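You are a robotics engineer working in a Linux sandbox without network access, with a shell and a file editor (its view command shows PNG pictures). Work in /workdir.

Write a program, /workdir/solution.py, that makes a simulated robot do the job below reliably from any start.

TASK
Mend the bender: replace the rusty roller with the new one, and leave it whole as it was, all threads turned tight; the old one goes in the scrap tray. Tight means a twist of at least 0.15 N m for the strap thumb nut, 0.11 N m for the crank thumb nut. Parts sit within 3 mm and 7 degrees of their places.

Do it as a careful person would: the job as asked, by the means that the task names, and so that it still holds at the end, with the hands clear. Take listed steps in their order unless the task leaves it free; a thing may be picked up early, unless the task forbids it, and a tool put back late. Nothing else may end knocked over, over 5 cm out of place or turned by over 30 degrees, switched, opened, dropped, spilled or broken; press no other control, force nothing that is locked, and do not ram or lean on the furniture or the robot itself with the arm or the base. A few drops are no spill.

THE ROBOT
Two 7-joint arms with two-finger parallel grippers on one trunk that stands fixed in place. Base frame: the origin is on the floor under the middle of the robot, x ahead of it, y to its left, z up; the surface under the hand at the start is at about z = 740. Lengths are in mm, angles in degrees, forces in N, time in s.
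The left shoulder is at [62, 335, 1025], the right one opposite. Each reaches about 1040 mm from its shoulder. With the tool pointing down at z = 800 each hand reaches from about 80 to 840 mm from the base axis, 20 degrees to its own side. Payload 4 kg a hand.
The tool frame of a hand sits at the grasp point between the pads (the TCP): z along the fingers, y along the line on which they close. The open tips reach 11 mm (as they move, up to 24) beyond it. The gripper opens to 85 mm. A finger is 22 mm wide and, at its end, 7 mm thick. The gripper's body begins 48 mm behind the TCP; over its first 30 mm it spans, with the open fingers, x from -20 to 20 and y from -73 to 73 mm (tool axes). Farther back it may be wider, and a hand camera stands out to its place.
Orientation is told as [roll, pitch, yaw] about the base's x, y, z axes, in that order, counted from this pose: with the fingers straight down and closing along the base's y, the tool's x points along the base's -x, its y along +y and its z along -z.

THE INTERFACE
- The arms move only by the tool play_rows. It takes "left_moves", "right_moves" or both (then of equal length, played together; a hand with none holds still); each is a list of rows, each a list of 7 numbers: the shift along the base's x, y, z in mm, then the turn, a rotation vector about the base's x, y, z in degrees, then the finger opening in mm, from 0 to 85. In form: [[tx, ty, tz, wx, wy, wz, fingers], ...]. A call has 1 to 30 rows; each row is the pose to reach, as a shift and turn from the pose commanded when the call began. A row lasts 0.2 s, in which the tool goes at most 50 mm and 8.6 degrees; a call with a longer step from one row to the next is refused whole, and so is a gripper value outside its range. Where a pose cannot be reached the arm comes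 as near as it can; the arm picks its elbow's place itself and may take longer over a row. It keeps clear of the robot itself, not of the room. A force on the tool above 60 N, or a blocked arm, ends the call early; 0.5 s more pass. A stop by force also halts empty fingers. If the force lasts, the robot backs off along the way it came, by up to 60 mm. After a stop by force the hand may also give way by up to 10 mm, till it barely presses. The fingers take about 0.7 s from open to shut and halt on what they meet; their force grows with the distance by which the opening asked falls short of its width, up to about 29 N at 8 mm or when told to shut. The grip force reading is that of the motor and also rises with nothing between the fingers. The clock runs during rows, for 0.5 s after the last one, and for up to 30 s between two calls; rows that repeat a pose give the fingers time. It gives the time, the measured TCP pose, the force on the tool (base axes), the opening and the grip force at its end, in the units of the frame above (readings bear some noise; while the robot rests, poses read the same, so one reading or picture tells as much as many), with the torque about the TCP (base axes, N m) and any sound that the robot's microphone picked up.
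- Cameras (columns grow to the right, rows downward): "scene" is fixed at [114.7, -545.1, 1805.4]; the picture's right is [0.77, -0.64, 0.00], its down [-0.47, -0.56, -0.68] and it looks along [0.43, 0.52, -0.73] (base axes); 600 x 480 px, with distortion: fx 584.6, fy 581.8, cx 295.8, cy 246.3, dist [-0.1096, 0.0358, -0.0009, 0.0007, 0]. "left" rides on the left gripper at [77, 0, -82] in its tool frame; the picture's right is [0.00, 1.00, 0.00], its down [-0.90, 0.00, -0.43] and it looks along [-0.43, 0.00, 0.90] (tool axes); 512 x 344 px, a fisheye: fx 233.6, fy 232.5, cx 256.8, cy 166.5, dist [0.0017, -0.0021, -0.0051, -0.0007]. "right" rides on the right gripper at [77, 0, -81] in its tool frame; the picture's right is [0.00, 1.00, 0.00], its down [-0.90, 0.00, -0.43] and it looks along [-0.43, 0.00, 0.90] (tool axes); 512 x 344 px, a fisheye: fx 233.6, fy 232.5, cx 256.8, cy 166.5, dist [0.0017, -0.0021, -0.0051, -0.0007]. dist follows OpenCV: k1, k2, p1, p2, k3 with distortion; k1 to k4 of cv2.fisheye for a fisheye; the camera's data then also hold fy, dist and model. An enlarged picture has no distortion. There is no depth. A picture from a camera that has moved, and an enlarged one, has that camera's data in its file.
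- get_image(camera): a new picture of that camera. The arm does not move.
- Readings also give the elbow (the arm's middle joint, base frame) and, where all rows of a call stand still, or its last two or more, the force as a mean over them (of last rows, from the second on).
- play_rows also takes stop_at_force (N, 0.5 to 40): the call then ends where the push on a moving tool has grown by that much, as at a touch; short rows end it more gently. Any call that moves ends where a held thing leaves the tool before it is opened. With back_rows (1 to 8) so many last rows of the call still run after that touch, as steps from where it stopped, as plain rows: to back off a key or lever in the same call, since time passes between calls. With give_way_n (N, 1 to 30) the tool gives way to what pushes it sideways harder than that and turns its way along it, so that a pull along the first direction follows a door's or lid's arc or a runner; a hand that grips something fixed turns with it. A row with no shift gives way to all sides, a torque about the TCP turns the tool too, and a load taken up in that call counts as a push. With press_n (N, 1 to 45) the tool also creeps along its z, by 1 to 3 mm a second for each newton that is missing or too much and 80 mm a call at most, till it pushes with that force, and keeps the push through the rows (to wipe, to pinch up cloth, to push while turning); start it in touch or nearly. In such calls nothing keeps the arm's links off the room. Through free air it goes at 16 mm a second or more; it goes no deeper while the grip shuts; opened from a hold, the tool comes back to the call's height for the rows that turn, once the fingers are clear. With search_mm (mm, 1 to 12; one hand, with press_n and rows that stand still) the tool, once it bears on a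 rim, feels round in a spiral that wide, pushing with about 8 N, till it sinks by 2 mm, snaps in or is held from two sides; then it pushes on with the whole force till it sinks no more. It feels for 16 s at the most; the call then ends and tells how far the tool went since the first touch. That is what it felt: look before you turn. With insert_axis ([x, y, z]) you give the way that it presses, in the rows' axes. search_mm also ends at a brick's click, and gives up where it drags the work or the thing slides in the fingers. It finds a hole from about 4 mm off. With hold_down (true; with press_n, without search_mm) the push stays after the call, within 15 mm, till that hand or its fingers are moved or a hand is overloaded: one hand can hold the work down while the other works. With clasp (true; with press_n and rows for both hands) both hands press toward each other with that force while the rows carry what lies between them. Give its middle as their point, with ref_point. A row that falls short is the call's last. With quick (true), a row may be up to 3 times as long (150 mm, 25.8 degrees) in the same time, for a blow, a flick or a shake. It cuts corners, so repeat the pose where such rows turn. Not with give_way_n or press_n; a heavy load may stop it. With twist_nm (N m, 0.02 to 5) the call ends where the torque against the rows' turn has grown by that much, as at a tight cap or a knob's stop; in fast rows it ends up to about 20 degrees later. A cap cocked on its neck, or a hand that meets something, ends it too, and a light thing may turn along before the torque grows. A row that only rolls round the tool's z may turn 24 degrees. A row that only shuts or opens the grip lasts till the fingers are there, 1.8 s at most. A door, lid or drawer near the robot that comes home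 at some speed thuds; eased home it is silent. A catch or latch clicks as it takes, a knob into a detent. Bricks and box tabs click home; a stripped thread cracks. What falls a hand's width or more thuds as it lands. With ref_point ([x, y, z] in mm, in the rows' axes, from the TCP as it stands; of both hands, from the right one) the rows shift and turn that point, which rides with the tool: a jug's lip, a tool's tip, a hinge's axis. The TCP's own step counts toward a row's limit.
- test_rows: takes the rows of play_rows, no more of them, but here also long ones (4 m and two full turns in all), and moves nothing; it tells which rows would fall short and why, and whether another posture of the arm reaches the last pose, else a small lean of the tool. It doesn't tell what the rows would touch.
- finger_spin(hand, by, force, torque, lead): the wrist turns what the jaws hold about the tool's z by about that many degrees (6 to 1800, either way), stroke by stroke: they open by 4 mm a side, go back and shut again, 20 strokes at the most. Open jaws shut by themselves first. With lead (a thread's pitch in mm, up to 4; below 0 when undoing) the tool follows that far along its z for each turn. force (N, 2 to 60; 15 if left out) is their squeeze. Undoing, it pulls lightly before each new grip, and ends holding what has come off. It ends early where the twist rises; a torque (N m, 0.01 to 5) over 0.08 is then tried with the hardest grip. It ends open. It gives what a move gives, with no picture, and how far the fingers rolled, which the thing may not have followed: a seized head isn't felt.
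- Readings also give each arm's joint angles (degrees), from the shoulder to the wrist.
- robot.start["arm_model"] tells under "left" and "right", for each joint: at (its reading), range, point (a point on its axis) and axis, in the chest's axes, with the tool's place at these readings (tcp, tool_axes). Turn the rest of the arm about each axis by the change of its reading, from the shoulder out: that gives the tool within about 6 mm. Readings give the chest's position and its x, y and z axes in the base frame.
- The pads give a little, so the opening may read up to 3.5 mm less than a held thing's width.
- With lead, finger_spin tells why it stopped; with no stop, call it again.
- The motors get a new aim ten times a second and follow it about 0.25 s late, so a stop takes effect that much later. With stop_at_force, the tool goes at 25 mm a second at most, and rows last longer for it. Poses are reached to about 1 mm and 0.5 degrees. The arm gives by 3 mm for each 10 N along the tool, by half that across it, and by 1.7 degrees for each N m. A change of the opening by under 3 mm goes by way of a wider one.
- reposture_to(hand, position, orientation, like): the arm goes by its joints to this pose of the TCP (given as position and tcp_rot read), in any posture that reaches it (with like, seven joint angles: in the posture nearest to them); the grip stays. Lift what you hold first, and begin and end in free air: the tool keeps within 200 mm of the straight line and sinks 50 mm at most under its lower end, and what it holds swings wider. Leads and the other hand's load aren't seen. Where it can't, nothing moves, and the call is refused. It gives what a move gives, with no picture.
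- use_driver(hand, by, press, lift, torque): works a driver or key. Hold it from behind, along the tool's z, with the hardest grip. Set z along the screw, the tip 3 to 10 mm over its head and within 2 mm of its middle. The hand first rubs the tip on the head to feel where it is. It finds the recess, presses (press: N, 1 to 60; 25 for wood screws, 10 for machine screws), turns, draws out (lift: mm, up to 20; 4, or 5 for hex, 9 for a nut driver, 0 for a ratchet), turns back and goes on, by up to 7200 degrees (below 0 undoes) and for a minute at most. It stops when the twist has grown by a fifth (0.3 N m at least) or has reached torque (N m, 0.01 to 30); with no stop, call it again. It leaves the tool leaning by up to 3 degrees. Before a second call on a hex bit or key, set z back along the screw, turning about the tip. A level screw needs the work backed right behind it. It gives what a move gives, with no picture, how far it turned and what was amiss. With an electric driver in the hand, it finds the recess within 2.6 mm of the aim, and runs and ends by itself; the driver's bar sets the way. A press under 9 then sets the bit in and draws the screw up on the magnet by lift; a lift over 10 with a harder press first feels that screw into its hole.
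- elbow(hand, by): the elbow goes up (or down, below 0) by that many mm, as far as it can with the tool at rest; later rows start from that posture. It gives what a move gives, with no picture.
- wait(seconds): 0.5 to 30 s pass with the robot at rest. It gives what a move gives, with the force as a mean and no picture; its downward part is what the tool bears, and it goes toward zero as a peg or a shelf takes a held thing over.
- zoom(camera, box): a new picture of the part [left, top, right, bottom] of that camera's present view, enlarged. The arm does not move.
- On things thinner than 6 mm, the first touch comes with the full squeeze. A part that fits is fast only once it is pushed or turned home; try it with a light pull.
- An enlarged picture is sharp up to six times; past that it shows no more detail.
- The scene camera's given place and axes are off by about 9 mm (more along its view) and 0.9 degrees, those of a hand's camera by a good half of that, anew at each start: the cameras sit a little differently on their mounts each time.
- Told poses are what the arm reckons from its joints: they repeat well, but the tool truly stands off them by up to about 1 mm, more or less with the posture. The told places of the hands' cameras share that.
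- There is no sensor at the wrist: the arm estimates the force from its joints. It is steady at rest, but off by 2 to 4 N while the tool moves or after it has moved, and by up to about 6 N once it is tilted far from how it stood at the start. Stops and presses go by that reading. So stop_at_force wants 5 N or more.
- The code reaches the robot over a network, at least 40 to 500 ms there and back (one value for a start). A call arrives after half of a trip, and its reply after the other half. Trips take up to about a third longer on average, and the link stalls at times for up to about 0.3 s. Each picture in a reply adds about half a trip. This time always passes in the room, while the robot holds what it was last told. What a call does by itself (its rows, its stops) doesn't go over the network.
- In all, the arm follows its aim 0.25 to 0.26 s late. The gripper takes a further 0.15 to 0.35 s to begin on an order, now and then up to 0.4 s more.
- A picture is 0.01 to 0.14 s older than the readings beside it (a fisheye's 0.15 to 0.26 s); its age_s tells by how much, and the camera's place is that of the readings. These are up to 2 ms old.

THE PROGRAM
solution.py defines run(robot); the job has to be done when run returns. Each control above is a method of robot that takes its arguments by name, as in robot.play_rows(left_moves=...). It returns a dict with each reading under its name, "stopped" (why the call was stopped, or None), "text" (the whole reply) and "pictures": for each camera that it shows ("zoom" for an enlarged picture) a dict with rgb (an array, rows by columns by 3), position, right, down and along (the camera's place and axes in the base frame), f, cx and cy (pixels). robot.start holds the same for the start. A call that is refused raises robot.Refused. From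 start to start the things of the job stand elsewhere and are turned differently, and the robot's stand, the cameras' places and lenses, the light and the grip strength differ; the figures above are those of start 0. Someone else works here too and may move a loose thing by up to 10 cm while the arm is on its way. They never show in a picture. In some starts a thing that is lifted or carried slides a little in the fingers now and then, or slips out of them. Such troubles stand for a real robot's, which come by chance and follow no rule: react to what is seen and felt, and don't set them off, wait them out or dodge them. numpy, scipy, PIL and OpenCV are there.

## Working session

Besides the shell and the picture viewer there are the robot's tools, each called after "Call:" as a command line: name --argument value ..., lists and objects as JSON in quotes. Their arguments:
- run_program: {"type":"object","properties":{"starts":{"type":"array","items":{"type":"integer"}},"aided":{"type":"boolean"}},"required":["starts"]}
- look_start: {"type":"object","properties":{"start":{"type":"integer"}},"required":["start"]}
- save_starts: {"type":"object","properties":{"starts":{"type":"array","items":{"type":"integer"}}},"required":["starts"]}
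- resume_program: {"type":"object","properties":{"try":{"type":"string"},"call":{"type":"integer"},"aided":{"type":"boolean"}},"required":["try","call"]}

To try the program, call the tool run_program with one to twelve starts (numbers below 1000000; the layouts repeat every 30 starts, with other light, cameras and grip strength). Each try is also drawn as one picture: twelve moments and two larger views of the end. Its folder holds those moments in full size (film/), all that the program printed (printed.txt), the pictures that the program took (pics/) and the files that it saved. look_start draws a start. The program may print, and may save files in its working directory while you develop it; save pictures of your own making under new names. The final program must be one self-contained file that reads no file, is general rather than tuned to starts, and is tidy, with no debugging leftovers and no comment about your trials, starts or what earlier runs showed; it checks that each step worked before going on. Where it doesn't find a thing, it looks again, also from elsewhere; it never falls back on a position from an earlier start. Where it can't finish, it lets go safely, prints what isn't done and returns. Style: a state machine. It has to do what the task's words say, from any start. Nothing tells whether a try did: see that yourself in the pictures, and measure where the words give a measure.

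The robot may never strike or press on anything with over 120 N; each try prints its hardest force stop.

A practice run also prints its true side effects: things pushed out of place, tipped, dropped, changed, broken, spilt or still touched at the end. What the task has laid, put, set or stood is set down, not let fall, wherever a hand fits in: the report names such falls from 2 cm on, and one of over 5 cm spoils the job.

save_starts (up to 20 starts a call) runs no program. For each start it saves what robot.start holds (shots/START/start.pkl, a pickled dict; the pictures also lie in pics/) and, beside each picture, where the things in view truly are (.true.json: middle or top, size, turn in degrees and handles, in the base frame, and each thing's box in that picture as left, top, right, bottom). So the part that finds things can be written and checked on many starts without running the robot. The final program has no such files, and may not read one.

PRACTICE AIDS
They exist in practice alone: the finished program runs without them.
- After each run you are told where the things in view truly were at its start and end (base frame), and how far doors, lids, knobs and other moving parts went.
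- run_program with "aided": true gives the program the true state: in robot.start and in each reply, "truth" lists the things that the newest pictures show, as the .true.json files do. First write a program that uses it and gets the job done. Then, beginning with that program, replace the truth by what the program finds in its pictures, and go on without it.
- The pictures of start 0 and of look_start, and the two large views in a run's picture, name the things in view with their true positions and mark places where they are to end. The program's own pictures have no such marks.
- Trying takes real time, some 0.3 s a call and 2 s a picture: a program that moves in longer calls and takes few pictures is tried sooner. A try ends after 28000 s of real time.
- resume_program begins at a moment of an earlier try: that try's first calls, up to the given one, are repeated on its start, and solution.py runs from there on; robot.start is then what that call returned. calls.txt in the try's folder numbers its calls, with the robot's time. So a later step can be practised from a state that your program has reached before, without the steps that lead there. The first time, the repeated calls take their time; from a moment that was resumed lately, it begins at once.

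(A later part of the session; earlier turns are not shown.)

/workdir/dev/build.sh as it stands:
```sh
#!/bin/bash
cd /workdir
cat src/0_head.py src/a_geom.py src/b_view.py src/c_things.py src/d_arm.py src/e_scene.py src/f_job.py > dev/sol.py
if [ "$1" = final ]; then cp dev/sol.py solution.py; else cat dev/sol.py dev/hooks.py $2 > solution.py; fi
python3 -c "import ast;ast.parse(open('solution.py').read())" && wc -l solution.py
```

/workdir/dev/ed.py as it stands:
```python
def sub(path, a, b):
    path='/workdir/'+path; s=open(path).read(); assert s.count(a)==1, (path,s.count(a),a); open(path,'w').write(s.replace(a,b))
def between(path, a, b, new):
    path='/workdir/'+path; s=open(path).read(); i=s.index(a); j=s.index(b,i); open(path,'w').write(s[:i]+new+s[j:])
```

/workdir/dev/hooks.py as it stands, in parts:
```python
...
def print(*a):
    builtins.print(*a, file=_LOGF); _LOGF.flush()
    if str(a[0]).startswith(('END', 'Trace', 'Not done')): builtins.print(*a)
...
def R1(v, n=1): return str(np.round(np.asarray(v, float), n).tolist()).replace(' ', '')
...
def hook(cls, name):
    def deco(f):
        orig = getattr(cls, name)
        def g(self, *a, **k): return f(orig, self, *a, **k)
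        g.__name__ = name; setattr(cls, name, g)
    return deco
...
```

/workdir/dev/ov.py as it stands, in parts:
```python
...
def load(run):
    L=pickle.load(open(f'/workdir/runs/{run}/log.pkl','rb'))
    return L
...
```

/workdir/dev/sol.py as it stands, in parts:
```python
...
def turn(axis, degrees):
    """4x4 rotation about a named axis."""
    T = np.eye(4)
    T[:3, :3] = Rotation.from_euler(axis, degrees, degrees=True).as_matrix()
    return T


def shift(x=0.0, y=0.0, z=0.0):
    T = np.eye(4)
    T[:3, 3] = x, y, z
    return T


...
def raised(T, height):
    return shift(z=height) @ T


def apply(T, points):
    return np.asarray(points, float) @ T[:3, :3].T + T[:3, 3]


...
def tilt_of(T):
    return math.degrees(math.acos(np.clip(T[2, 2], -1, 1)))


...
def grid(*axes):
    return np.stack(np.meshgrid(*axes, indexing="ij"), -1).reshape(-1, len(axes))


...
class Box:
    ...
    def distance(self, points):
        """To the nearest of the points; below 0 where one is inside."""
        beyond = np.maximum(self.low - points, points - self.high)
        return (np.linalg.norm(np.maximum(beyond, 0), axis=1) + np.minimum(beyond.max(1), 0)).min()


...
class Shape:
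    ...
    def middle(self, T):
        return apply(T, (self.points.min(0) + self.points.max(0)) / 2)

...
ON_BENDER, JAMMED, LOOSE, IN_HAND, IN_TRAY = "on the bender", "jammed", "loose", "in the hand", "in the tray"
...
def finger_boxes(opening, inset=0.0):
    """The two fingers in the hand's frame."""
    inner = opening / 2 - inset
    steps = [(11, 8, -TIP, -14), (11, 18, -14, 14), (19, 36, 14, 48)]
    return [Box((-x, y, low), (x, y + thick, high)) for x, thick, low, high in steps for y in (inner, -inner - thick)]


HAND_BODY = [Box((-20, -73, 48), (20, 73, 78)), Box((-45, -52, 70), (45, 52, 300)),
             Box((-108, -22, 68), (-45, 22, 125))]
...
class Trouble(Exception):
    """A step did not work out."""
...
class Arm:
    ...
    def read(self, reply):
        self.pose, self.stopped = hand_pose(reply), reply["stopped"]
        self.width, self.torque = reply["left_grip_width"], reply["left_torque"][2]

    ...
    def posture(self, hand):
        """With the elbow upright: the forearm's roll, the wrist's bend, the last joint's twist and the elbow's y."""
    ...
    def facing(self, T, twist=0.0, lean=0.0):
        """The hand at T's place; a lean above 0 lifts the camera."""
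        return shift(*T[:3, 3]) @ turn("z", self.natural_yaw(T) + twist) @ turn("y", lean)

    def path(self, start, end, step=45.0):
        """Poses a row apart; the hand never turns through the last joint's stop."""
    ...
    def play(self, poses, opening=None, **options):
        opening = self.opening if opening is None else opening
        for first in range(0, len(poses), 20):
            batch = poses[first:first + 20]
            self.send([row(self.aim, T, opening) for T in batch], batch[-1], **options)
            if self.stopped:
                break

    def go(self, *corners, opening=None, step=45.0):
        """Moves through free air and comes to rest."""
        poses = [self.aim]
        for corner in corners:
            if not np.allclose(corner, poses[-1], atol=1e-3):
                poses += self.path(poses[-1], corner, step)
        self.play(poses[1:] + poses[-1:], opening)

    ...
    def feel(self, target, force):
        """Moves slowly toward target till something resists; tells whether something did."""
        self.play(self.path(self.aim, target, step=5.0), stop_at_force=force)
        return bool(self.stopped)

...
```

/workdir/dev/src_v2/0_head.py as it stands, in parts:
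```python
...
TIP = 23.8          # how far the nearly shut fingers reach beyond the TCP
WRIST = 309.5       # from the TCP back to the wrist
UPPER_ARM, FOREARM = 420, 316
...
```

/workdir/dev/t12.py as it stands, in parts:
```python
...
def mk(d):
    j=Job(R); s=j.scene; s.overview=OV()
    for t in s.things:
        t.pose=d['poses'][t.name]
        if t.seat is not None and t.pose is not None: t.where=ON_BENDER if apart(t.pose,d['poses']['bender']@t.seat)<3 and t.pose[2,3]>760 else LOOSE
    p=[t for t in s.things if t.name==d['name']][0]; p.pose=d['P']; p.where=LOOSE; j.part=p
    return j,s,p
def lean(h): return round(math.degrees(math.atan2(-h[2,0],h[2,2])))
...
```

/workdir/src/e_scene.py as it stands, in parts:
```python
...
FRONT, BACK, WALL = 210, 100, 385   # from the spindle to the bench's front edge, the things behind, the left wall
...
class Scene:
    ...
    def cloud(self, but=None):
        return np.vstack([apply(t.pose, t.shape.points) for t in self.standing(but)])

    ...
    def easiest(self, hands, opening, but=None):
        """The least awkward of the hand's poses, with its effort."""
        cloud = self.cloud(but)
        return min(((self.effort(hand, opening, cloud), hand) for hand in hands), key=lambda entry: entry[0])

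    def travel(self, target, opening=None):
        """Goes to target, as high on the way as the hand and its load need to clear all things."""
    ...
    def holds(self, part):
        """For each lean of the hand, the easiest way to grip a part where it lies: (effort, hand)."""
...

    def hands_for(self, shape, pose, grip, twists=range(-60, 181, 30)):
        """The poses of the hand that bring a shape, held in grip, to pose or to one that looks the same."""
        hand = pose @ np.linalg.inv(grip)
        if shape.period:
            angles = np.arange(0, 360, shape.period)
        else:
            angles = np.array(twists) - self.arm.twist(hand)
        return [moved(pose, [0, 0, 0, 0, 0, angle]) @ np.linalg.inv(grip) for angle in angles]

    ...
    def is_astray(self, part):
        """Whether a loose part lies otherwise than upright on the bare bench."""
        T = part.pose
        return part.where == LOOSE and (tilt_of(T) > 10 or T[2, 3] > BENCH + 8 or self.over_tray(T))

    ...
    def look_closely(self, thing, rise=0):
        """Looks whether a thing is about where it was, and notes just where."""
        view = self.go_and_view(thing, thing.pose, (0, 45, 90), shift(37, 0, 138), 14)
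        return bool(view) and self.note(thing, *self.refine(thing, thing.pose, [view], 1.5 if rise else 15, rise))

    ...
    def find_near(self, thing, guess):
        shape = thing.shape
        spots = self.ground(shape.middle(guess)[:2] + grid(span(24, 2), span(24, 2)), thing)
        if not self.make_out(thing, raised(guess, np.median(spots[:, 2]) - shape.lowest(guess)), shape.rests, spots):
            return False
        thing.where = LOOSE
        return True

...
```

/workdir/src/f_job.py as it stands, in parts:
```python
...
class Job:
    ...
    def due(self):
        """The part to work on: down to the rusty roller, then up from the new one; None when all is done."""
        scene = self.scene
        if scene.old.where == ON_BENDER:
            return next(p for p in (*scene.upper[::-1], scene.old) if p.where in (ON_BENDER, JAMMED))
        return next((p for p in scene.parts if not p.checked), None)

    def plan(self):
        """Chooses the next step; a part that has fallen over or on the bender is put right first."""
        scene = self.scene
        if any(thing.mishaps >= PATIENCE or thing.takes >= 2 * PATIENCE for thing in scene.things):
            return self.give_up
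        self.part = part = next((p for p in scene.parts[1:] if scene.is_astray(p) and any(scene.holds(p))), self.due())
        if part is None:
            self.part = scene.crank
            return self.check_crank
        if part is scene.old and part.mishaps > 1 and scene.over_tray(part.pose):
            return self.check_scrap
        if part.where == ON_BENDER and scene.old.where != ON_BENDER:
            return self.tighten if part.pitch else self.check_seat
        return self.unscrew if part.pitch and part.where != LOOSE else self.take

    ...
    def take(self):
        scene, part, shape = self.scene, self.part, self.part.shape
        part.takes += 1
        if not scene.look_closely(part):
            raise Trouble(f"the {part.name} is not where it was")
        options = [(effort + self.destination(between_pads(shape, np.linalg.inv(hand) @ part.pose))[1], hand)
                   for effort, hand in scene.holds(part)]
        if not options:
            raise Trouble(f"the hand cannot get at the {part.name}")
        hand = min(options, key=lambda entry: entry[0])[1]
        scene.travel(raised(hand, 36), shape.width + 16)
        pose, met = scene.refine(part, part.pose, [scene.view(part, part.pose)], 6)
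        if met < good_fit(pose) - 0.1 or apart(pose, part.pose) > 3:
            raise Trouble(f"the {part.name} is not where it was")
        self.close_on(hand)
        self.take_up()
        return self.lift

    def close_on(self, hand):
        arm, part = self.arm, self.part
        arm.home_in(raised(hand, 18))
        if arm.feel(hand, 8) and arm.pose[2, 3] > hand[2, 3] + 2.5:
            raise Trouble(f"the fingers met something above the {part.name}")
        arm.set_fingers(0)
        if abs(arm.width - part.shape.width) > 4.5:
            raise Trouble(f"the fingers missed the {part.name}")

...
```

```bash
cd /workdir/dev && cat > t13.py <<'EOF'
exec(open('t12.py').read().split("if __name__=='__main__':\n  for d")[0])
for d in pickle.load(open('/workdir/dev/dropposes.pkl','rb')):
    if not d['ok']: continue
    j,s,p=mk(d)
    if any(s.holds(p)): continue
    b=s.bender.pose[:3,3]; print(d['id'],p.name,f'{tilt_of(p.pose):.0f}',np.round(p.shape.middle(p.pose)-b).astype(int).tolist(),'b',np.round(b[:2]), 'axis',np.round(p.pose[:3,2],2),'x',np.round(p.pose[:3,0],2))
    rec=[]
    def eff(hand,opening,cloud):
        local=apply(np.linalg.inv(hand),cloud)
        g=[round(min(box.distance(local) for box in finger_boxes(o)+HAND_BODY),1) for o in (opening,opening-10)]
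        rec.append((lean(hand),np.round(s.arm.posture(hand)).tolist(),g)); return math.inf
    s.effort=eff; list(s.holds(p))
    for r in rec[:10]: print('   ',r)
EOF
python3 t13.py | cut -c1-150
```

```text
4#16 crank 88 [-136, -14, 13] b [545. 160.] axis [0.35 0.94 0.03] x [ 0.94 -0.35  0.  ]
    (0, [-0.0, 31.0, -84.0, 217.0], [np.float64(-2.0), np.float64(1.0)])
    (0, [-0.0, 31.0, 96.0, 217.0], [np.float64(-2.0), np.float64(1.0)])
    (10, [19.0, 32.0, -108.0, 248.0], [np.float64(-3.0), np.float64(1.0)])
    (10, [-17.0, 35.0, 118.0, 183.0], [np.float64(-1.5), np.float64(1.0)])
    (20, [34.0, 37.0, 232.0, 279.0], [np.float64(-4.0), np.float64(0.4)])
    (20, [-28.0, 42.0, 133.0, 147.0], [np.float64(-0.6), np.float64(1.6)])
    (30, [43.0, 44.0, 218.0, 309.0], [np.float64(-4.0), np.float64(-1.1)])
    (30, [-35.0, 51.0, 144.0, 109.0], [np.float64(0.1), np.float64(3.1)])
    (-15, [-23.0, 38.0, -54.0, 165.0], [np.float64(-1.1), np.float64(1.0)])
    (-15, [28.0, 34.0, 61.0, 264.0], [np.float64(-3.8), np.float64(1.0)])
4#20 left strap thumb nut 90 [-25, -6, 44] b [545. 160.] axis [-0.97 -0.24  0.  ] x [-0. -0. -1.]
    (0, [-0.0, 43.0, 35.0, 233.0], [np.float64(-5.0), np.float64(-3.7)])
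    (0, [-0.0, 43.0, 215.0, 233.0], [np.float64(-5.0), np.float64(-3.7)])
    (10, [-13.0, 30.0, 50.0, 223.0], [np.float64(-3.4), np.float64(-3.4)])
    (10, [6.0, 57.0, 208.0, 241.0], [np.float64(-6.3), np.float64(-6.8)])
    (20, [-43.0, 21.0, 84.0, 208.0], [np.float64(-3.8), np.float64(-3.4)])
    (20, [10.0, 71.0, 204.0, 247.0], [np.float64(-7.1), np.float64(-7.1)])
    (30, [-86.0, 23.0, 132.0, 185.0], [np.float64(-4.2), np.float64(-3.4)])
    (30, [13.0, 85.0, 203.0, 253.0], [np.float64(-7.3), np.float64(-7.0)])
    (-15, [8.0, 64.0, 26.0, 244.0], [np.float64(-6.3), np.float64(-7.0)])
    (-15, [-25.0, 24.0, 244.0, 217.0], [np.float64(-3.3), np.float64(-3.4)])
5#41 rusty roller 105 [92, -71, 15] b [496. 110.] axis [ 0.91 -0.31 -0.26] x [-0.24  0.08 -0.97]
    (0, [-0.0, 57.0, 190.0, 162.0], [np.float64(-6.5), np.float64(-1.6)])
    (0, [-0.0, 57.0, 10.0, 162.0], [np.float64(-6.5), np.float64(-1.6)])
    (10, [2.0, 77.0, 189.0, 154.0], [np.float64(-6.5), np.float64(-4.8)])
    (10, [-3.0, 38.0, 13.0, 170.0], [np.float64(-6.5), np.float64(-1.5)])
    (20, [inf, inf, inf, inf], [np.float64(-6.6), np.float64(-8.0)])
    (20, [-13.0, 19.0, 24.0, 173.0], [np.float64(-6.5), np.float64(-1.5)])
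    (30, [inf, inf, inf, inf], [np.float64(-6.9), np.float64(-8.6)])
    (30, [-95.0, 7.0, 107.0, 170.0], [np.float64(-5.1), np.float64(-1.5)])
    (-15, [-6.0, 29.0, 197.0, 172.0], [np.float64(-6.5), np.float64(-2.5)])
    (-15, [2.0, 88.0, 9.0, 149.0], [np.float64(-6.5), np.float64(-6.4)])
7#16 crank 88 [-120, -62, 13] b [597. 159.] axis [0.23 0.97 0.03] x [ 0.97 -0.23  0.  ]
    (0, [-0.0, 41.0, -75.0, 196.0], [np.float64(-7.4), np.float64(-3.7)])
    (0, [-0.0, 41.0, 105.0, 196.0], [np.float64(-7.4), np.float64(-3.7)])
    (10, [16.0, 39.0, -94.0, 227.0], [np.float64(-8.7), np.float64(-4.5)])
    (10, [-13.0, 47.0, 120.0, 163.0], [np.float64(-7.4), np.float64(-3.7)])
    (20, [32.0, 40.0, -113.0, 257.0], [np.float64(-8.7), np.float64(-5.1)])
    (20, [-22.0, 55.0, 130.0, 129.0], [np.float64(-7.0), np.float64(-4.3)])
    (30, [44.0, 46.0, 231.0, 286.0], [np.float64(-11.2), np.float64(-8.1)])
    (30, [-28.0, 64.0, 138.0, 95.0], [np.float64(-6.1), np.float64(-4.8)])
    (-15, [-18.0, 51.0, -54.0, 146.0], [np.float64(-7.4), np.float64(-3.9)])
    (-15, [24.0, 39.0, 76.0, 242.0], [np.float64(-8.7), np.float64(-5.1)])
16#20 left strap thumb nut 50 [-86, 27, 11] b [546. 110.] axis [-0.71  0.3   0.64] x [-0.59  0.25 -0.77]
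    (0, [-0.0, 33.0, 3.0, 214.0], [np.float64(-11.8), np.float64(-11.8)])
    (0, [-0.0, 33.0, 183.0, 214.0], [np.float64(-4.8), np.float64(-4.8)])
    (10, [-3.0, 15.0, 7.0, 220.0], [np.float64(-4.3), np.float64(-3.9)])
    (10, [1.0, 49.0, 183.0, 203.0], [np.float64(-5.5), np.float64(-5.4)])
    (20, [-161.0, 5.0, 166.0, 220.0], [np.float64(-3.5), np.float64(-2.7)])
    (20, [1.0, 65.0, 182.0, 191.0], [np.float64(-5.9), np.float64(-6.7)])
    (30, [-174.0, 27.0, 179.0, 209.0], [np.float64(-2.3), np.float64(-1.6)])
    (30, [1.0, 80.0, 182.0, 179.0], [np.float64(-17.0), np.float64(-17.0)])
    (-15, [1.0, 57.0, 2.0, 197.0], [np.float64(-17.4), np.float64(-17.4)])
    (-15, [-12.0, 6.0, 196.0, 221.0], [np.float64(-3.9), np.float64(-3.3)])
16#30 top strap 0 [-91, 13, 4] b [546. 110.] axis [0. 0. 1.] x [-0.01  1.    0.  ]
    (0, [-0.0, 33.0, -61.0, 204.0], [np.float64(-8.9), np.float64(-6.8)])
    (0, [-0.0, 33.0, 119.0, 204.0], [np.float64(-8.9), np.float64(-6.8)])
    (10, [21.0, 27.0, -86.0, 233.0], [np.float64(-9.1), np.float64(-6.8)])
    (10, [-12.0, 42.0, 134.0, 174.0], [np.float64(-7.3), np.float64(-6.7)])
    (20, [46.0, 27.0, 243.0, 265.0], [np.float64(-10.0), np.float64(-8.1)])
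    (20, [-19.0, 53.0, 143.0, 139.0], [np.float64(-7.2), np.float64(-6.7)])
    (30, [65.0, 33.0, 218.0, 298.0], [np.float64(-11.2), np.float64(-8.1)])
    (30, [-23.0, 64.0, 149.0, 103.0], [np.float64(-7.1), np.float64(-6.0)])
    (-15, [-16.0, 47.0, -41.0, 156.0], [np.float64(-7.0), np.float64(-6.5)])
    (-15, [34.0, 26.0, 79.0, 249.0], [np.float64(-9.2), np.float64(-8.1)])
19#10 crank thumb nut 135 [-21, -132, 16] b [496. 160.] axis [ 0.59 -0.39 -0.71] x [-0.59  0.39 -0.71]
    (0, [-0.0, 42.0, 183.0, 154.0], [np.float64(-3.3), np.float64(-1.2)])
    (0, [-0.0, 42.0, 3.0, 154.0], [np.float64(-3.3), np.float64(-1.2)])
    (10, [1.0, 59.0, 183.0, 138.0], [np.float64(-2.3), np.float64(-0.3)])
    (10, [-2.0, 24.0, 5.0, 166.0], [np.float64(-3.3), np.float64(-2.1)])
    (20, [1.0, 77.0, 182.0, 121.0], [np.float64(-1.2), np.float64(0.3)])
    (20, [-15.0, 6.0, 19.0, 171.0], [np.float64(-5.7), np.float64(-5.7)])
    (30, [1.0, 95.0, 182.0, 105.0], [np.float64(-0.1), np.float64(-0.8)])
    (30, [-171.0, 16.0, 175.0, 165.0], [np.float64(-6.3), np.float64(-6.3)])
    (-15, [-4.0, 15.0, 188.0, 169.0], [np.float64(-4.5), np.float64(-4.5)])
    (-15, [1.0, 68.0, 3.0, 130.0], [np.float64(-1.8), np.float64(0.0)])
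20#30 top strap 45 [-19, -44, 45] b [546. 110.] axis [ 0.4  -0.58  0.71] x [0.83 0.56 0.  ]
    (0, [-0.0, 49.0, 244.0, 186.0], [np.float64(-2.5), np.float64(-5.3)])
    (0, [-0.0, 49.0, 64.0, 186.0], [np.float64(-2.5), np.float64(-5.3)])
    (10, [10.0, 58.0, 233.0, 203.0], [np.float64(-3.1), np.float64(-7.0)])
    (10, [-14.0, 43.0, 80.0, 166.0], [np.float64(-2.5), np.float64(-3.8)])
    (20, [17.0, 68.0, 226.0, 219.0], [np.float64(-4.3), np.float64(-7.0)])
    (20, [-30.0, 41.0, 99.0, 143.0], [np.float64(-2.5), np.float64(-3.4)])
    (30, [23.0, 79.0, 222.0, 234.0], [np.float64(-8.6), np.float64(-10.0)])
    (30, [-46.0, 43.0, 118.0, 115.0], [np.float64(-2.5), np.float64(-3.4)])
    (-15, [-22.0, 42.0, -91.0, 155.0], [np.float64(-2.5), np.float64(-3.4)])
    (-15, [14.0, 63.0, 49.0, 211.0], [np.float64(-3.5), np.float64(-7.0)])
```

```bash
cd /workdir && grep -n 'width + 1[0-9]' src/*.py | cut -c1-150; python3 - <<'EOF'
exec(open('dev/ed.py').read())
import re
for f in ('src/e_scene.py','src/f_job.py'):
    s=open(f).read(); s=re.sub(r'shape\.width \+ 1[236]\b','shape.width + PLAY',s); open(f,'w').write(s)
sub('src/0_head.py', "WRIST = 309.5 ", "PLAY = 13           # how much wider than a part the fingers open to go round it\nWRIST = 309.5 ")
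sub('src/e_scene.py', "    def hands_for(self", '''    def dragging(self, part):
        """The hand's pose with its shut fingers on a part's top, and the way along which the part gains most room."""
        points, others = apply(part.pose, part.shape.points), cKDTree(self.cloud(part))
        top = shift(*points[points[:, 2] > points[:, 2].max() - 2].mean(0))
        edge = points[:, 0].min() - (self.bender.pose[0, 3] - FRONT) - 20

        def room(way):
            return sum(min(25, edge + k * way[0], others.query(points + k * way)[0].min()) for k in (0.15, 0.4, 0.7, 1))

        hands = [self.arm.facing(top, twist, lean) @ shift(z=TIP) for twist, lean in grid(range(0, 180, 30), (0, 15))]
        effort, hand = self.easiest(hands, 0, but=part)
        if effort == math.inf:
            raise Trouble(f"the hand cannot get at the {part.name}")
        return hand, shift(*max((40 * turn("z", yaw)[:3, 0] for yaw in range(0, 360, 15)), key=room))

    def hands_for(self''')
sub('src/f_job.py', '''        if not options:
            raise Trouble(f"the hand cannot get at the {part.name}")
''', '''        if not options and part.where == LOOSE:
            return self.drag
        if not options:
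            raise Trouble(f"the hand cannot get at the {part.name}")
''')
sub('src/f_job.py', "    def close_on(self, hand):", '''    def drag(self):
        """Draws a part that the fingers cannot get round away from its neighbours."""
        arm, (hand, way) = self.arm, self.scene.dragging(self.part)
        self.scene.travel(raised(hand, 25), 0)
        arm.feel(raised(hand, -8), 5)
        arm.play(arm.path(arm.aim, way @ arm.aim, step=5), press_n=5)
        self.part.pose, self.part.doubted = way @ self.part.pose, True
        return self.get_clear

    def close_on(self, hand):''')
between('src/f_job.py', "        self.part = part = next((p for p in scene.parts[1:] if scene.is_astray", "        if part is None:", '''        due = self.due()
        astray = [p for p in scene.parts[1:] if scene.is_astray(p) and (any(scene.holds(p)) or due.mishaps > 1)]
        self.part = part = astray[0] if astray else due
''')
EOF
cat > dev/x4.py <<'EOF'
DRAGGED = set()
@hook(Job, 'plan')
def _(orig, s):
    for p in s.scene.parts[1:]:
        if p.where == LOOSE and p.name not in DRAGGED and p is not s.scene.new:
            DRAGGED.add(p.name); s.part = p; s.scene.look_closely(p); return s.drag
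    if s.scene.strap.name in DRAGGED: return None
    return orig(s)
@hook(Job, 'drag')
def _(orig, s):
    a = s.part.pose; r = orig(s); print('    drag', R1(a[:3, 3]), '->', R1(s.part.pose[:3, 3]), CUR['o']['left_ft_force'], s.arm.stopped); return r
EOF
dev/build.sh dev dev/x4.py
```

```text
src/e_scene.py:104:                                        shape.width + 16, but=part)
src/e_scene.py:126:        return self.easiest(self.hands_for(part.shape, seat, grip), part.shape.width + 12, but=part)
src/e_scene.py:159:                effort, hand = self.easiest(hands, shape.width + 16)
src/f_job.py:126:        scene.travel(raised(hand, 36), shape.width + 16)
src/f_job.py:173:        arm.set_fingers(arm.width + 14)
src/f_job.py:287:        self.scene.travel(raised(hand, 36), self.part.shape.width + 13)
src/f_job.py:325:            arm.roll(-STROKE, opening=nut.shape.width + 10)
src/f_job.py:357:        wide, enough, halted = nut.shape.width + 10, nut.tight + 0.15 / (1 + nut.mishaps), False
src/f_job.py:392:        scene.travel(raised(hand, 36), crank.shape.width + 16)
src/f_job.py:426:            arm.set_fingers(min(85, arm.width + 14))
src/f_job.py:441:            arm.set_fingers(min(85, arm.width + 14))
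1688 solution.py
```

```bash
cd /workdir && python3 - <<'EOF'
exec(open('dev/ed.py').read())
sub('src/f_job.py', "way @ self.part.pose, True\n        return self.get_clear\n", "way @ self.part.pose, True\n        arm.go(raised(arm.aim, 30))\n        return self.survey\n")
sub('src/e_scene.py', "        thing.where = LOOSE\n        return True", "        thing.where, thing.checked = LOOSE, False\n        return True")
EOF
dev/build.sh dev dev/x4.py
```

```text
1689 solution.py
```

Call:
run_program --starts '[3,14]' --aided true

```text
start 3: the program ran to its end; ended at 751 s after 301 calls; force stops 0; side effects: none; picture: runs/021_start3/film.png
truly, at the start (base frame, mm): guide roller middle [513.0, 190.0, 780.0], turned -90.0 degrees; guide roller middle [513.0, 130.0, 780.0], turned -90.0 degrees; new roller middle [407.0, 132.0, 766.0], turned 27.0 degrees; top strap middle [546.0, 160.0, 798.0], turned -90.0 degrees; bender crank middle [516.0, 160.0, 843.0], turned 180.0 degrees; strap thumb nut middle [546.0, 218.0, 809.0], turned -90.0 degrees; strap thumb nut middle [546.0, 102.0, 809.0], turned -90.0 degrees; crank thumb nut middle [546.0, 160.0, 846.0], turned -90.0 degrees; rusty roller middle [546.0, 160.0, 798.0], turned -90.0 degrees; tray top [643.0, -79.0, 744.0], turned -93.0 degrees; scrap tray middle [643.0, -79.0, 755.0], turned -93.0 degrees; ukulele neck block middle [688.0, -240.0, 766.0], turned -90.0 degrees
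truly, at the end (base frame, mm): guide roller middle [513.0, 190.0, 780.0], turned -90.0 degrees; guide roller middle [513.0, 130.0, 780.0], turned -90.0 degrees; new roller middle [407.0, 132.0, 766.0], turned 27.0 degrees; top strap middle [547.0, 369.0, 744.0], turned 180.0 degrees; bender crank middle [462.0, -19.0, 759.0], turned -116.0 degrees; strap thumb nut middle [399.0, 42.0, 747.0], turned 143.0 degrees; strap thumb nut middle [397.0, 281.0, 747.0], turned -158.0 degrees; crank thumb nut middle [517.0, -35.0, 747.0], turned 142.0 degrees; rusty roller middle [546.0, 160.0, 798.0], turned -90.0 degrees; tray top [643.0, -79.0, 744.0], turned -93.0 degrees; leaflet middle [876.0, 234.0, 873.0], turned -73.0 degrees
END t 750.3 calls 301 mishaps 0 elbow (467.0, 'c136') cpu 114

start 14: the program ran to its end; ended at 770 s after 302 calls; force stops 0; side effects: none; picture: runs/021_start14/film.png
truly, at the start (base frame, mm): guide roller middle [513.0, 240.0, 780.0], turned -90.0 degrees; guide roller middle [513.0, 180.0, 780.0], turned -90.0 degrees; new roller middle [591.0, 377.0, 766.0], turned 31.0 degrees; top strap middle [546.0, 210.0, 798.0], turned -90.0 degrees; bender crank middle [516.0, 210.0, 843.0], turned 180.0 degrees; strap thumb nut middle [546.0, 268.0, 809.0], turned -90.0 degrees; strap thumb nut middle [546.0, 152.0, 809.0], turned -90.0 degrees; crank thumb nut middle [546.0, 210.0, 846.0], turned -90.0 degrees; rusty roller middle [546.0, 210.0, 798.0], turned -90.0 degrees; tray top [693.0, 131.0, 744.0], turned -93.0 degrees
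truly, at the end (base frame, mm): guide roller middle [513.0, 240.0, 780.0], turned -90.0 degrees; guide roller middle [513.0, 180.0, 780.0], turned -90.0 degrees; new roller middle [591.0, 377.0, 766.0], turned 31.0 degrees; top strap middle [528.0, -1.0, 744.0], turned -180.0 degrees; bender crank middle [570.0, 464.0, 759.0], turned -180.0 degrees; strap thumb nut middle [422.0, 226.0, 747.0], turned 166.0 degrees; strap thumb nut middle [410.0, 361.0, 747.0], turned 113.0 degrees; crank thumb nut middle [515.0, 376.0, 747.0], turned -171.0 degrees; rusty roller middle [546.0, 210.0, 798.0], turned -90.0 degrees; tray top [693.0, 131.0, 744.0], turned -93.0 degrees; scrap tray middle [693.0, 131.0, 755.0], turned -93.0 degrees; ukulele neck block middle [688.0, -190.0, 766.0], turned -90.0 degrees; bridge plate middle [768.0, -190.0, 751.0], turned -90.0 degrees; bridge plate rest middle [768.0, -190.0, 744.0], turned -90.0 degrees; ukulele end block middle [848.0, -190.0, 769.0], turned -90.0 degrees; leaflet middle [901.0, 229.0, 873.0], turned -94.0 degrees
END t 769.3 calls 302 mishaps 1 elbow (494.1, 'c164') cpu 105
```

```bash
cd /workdir; for s in 3 14; do echo == $s; grep -A9 ' drag \[' runs/021_start$s/log.txt | grep 'drag\|x2\|Mishap\| ! ' | cut -c1-170; done; grep -B6 -A12 Mishap runs/021_start14/log.txt | cut -c1-200
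```

```text
== 3
    drag [485.5,-35.2,740.0] -> [525.5,-35.2,740.0] [0.6, -2.3, 0.2] None
    make#16 x2 crank thumb nut met 0.97 at [516.2,-36.0,740.0] tilt 0 err [-0.6,-1.0,0.5] tilt 0
    drag [441.2,6.5,740.6] -> [481.2,6.5,740.6] [-0.5, -1.4, -0.5] None
    make#23 x2 crank met 0.85 at [474.8,8.6,740.6] tilt 3 err [-0.3,0.0,0.1] dyaw 0.5 tilt 3
    drag [409.4,219.7,740.0] -> [429.4,254.4,740.0] [0.1, -1.4, 0.7] None
    make#28 x2 left strap thumb nut met 0.90 at [418.8,232.9,746.0] tilt 50 err [-0.4,-1.0,0.7] tilt 50
    drag [411.4,233.2,740.0] -> [431.4,267.8,740.0] [0.0, -0.3, -1.1] None
    make#38 x2 right strap thumb nut met 0.94 at [419.7,245.3,746.0] tilt 50 err [-0.3,-0.7,0.7] tilt 50
    drag [516.0,369.1,740.0] -> [556.0,369.1,740.0] [-0.1, 0.1, 1.3] None
    make#50 x2 top strap met 1.00 at [546.2,368.8,740.0] tilt 0 err [-0.8,-0.2,0.1] dyaw -0.2 tilt 0
== 14
    drag [485.1,374.8,740.0] -> [525.1,374.8,740.0] [2.7, -0.1, -3.8] None
    make#16 x2 crank thumb nut met 0.95 at [515.1,375.1,740.0] tilt 0 err [0.3,-0.9,0.5] tilt 0
      ! 96 play_rows stopped in row 7 (left hand): the held thing left the tool; the commanded pose is now the measured one at [515.2, 207.8, 880.6]
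    drag [562.0,463.4,740.6] -> [602.0,463.4,740.6] [0.3, 1.2, -2.4] None
    make#28 x2 crank met 0.89 at [601.0,463.4,740.6] tilt 3 err [0.5,-0.7,0.1] dyaw 0.2 tilt 3
    drag [409.9,209.3,740.0] -> [429.9,244.0,740.0] [1.9, -0.3, -3.7] None
    make#33 x2 left strap thumb nut met 0.94 at [421.6,224.9,740.0] tilt 0 err [-0.3,-1.1,0.5] tilt 0
    drag [409.7,150.3,740.0] -> [399.3,111.6,740.0] [1.2, -0.3, -1.8] None
    make#38 x2 right strap thumb nut met 0.76 at [403.6,133.7,746.0] tilt 50 err [-0.2,-0.7,0.7] tilt 50
    drag [485.9,-1.0,740.0] -> [525.9,-1.0,740.0] [1.6, 0.7, -1.4] None
    make#50 x2 top strap met 0.99 at [527.5,-2.6,740.0] tilt 0 err [-0.5,-1.6,0.1] dyaw 0.3 tilt 0
    make#16 x2 crank thumb nut met 0.95 at [515.1,375.1,740.0] tilt 0 err [0.3,-0.9,0.5] tilt 0
225s c86 take crank
    see#17 crank met 0.83 at [545.3,209.6,824.0] yaw -177.1 tilt 0 err [-0.1,-0.9,1.0] dyaw -0.1 tilt 3
    see#18 crank met 0.83 at [545.6,209.9,824.0] yaw -177.2 tilt 0 err [0.1,-0.5,1.0] dyaw -0.2 tilt 3
247s c95 lift crank
      ! 96 play_rows stopped in row 7 (left hand): the held thing left the tool; the commanded pose is now the measured one at [515.2, 207.8, 880.6]
Mishap: the crank slipped out of the fingers.
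250s c96 get_clear crank
255s c99 survey crank
    search crank
    make#21 x2 crank met 0.65 at [545.6,209.5,832.0] tilt 0 err [1.2,-1.1,3.0] dyaw 1.0 tilt 5
268s c107 take crank
    see#22 crank met 0.91 at [545.3,209.2,832.0] yaw -176.8 tilt 0 err [0.8,-0.4,3.0] dyaw -0.8 tilt 5
    see#23 crank met 0.72 at [544.5,209.3,832.0] yaw -176.1 tilt 0 err [0.1,-0.7,3.0] dyaw -0.1 tilt 5
287s c117 lift crank
289s c118 park crank
299s c123 survey crank
    see#25 crank met 0.84 at [562.0,463.4,740.6] yaw -179.9 tilt 3 err [0.5,-0.7,0.1] dyaw 0.1 tilt 3
314s c130 drag crank
```

```bash
cd /workdir && dev/build.sh
```

```text
1678 solution.py
```

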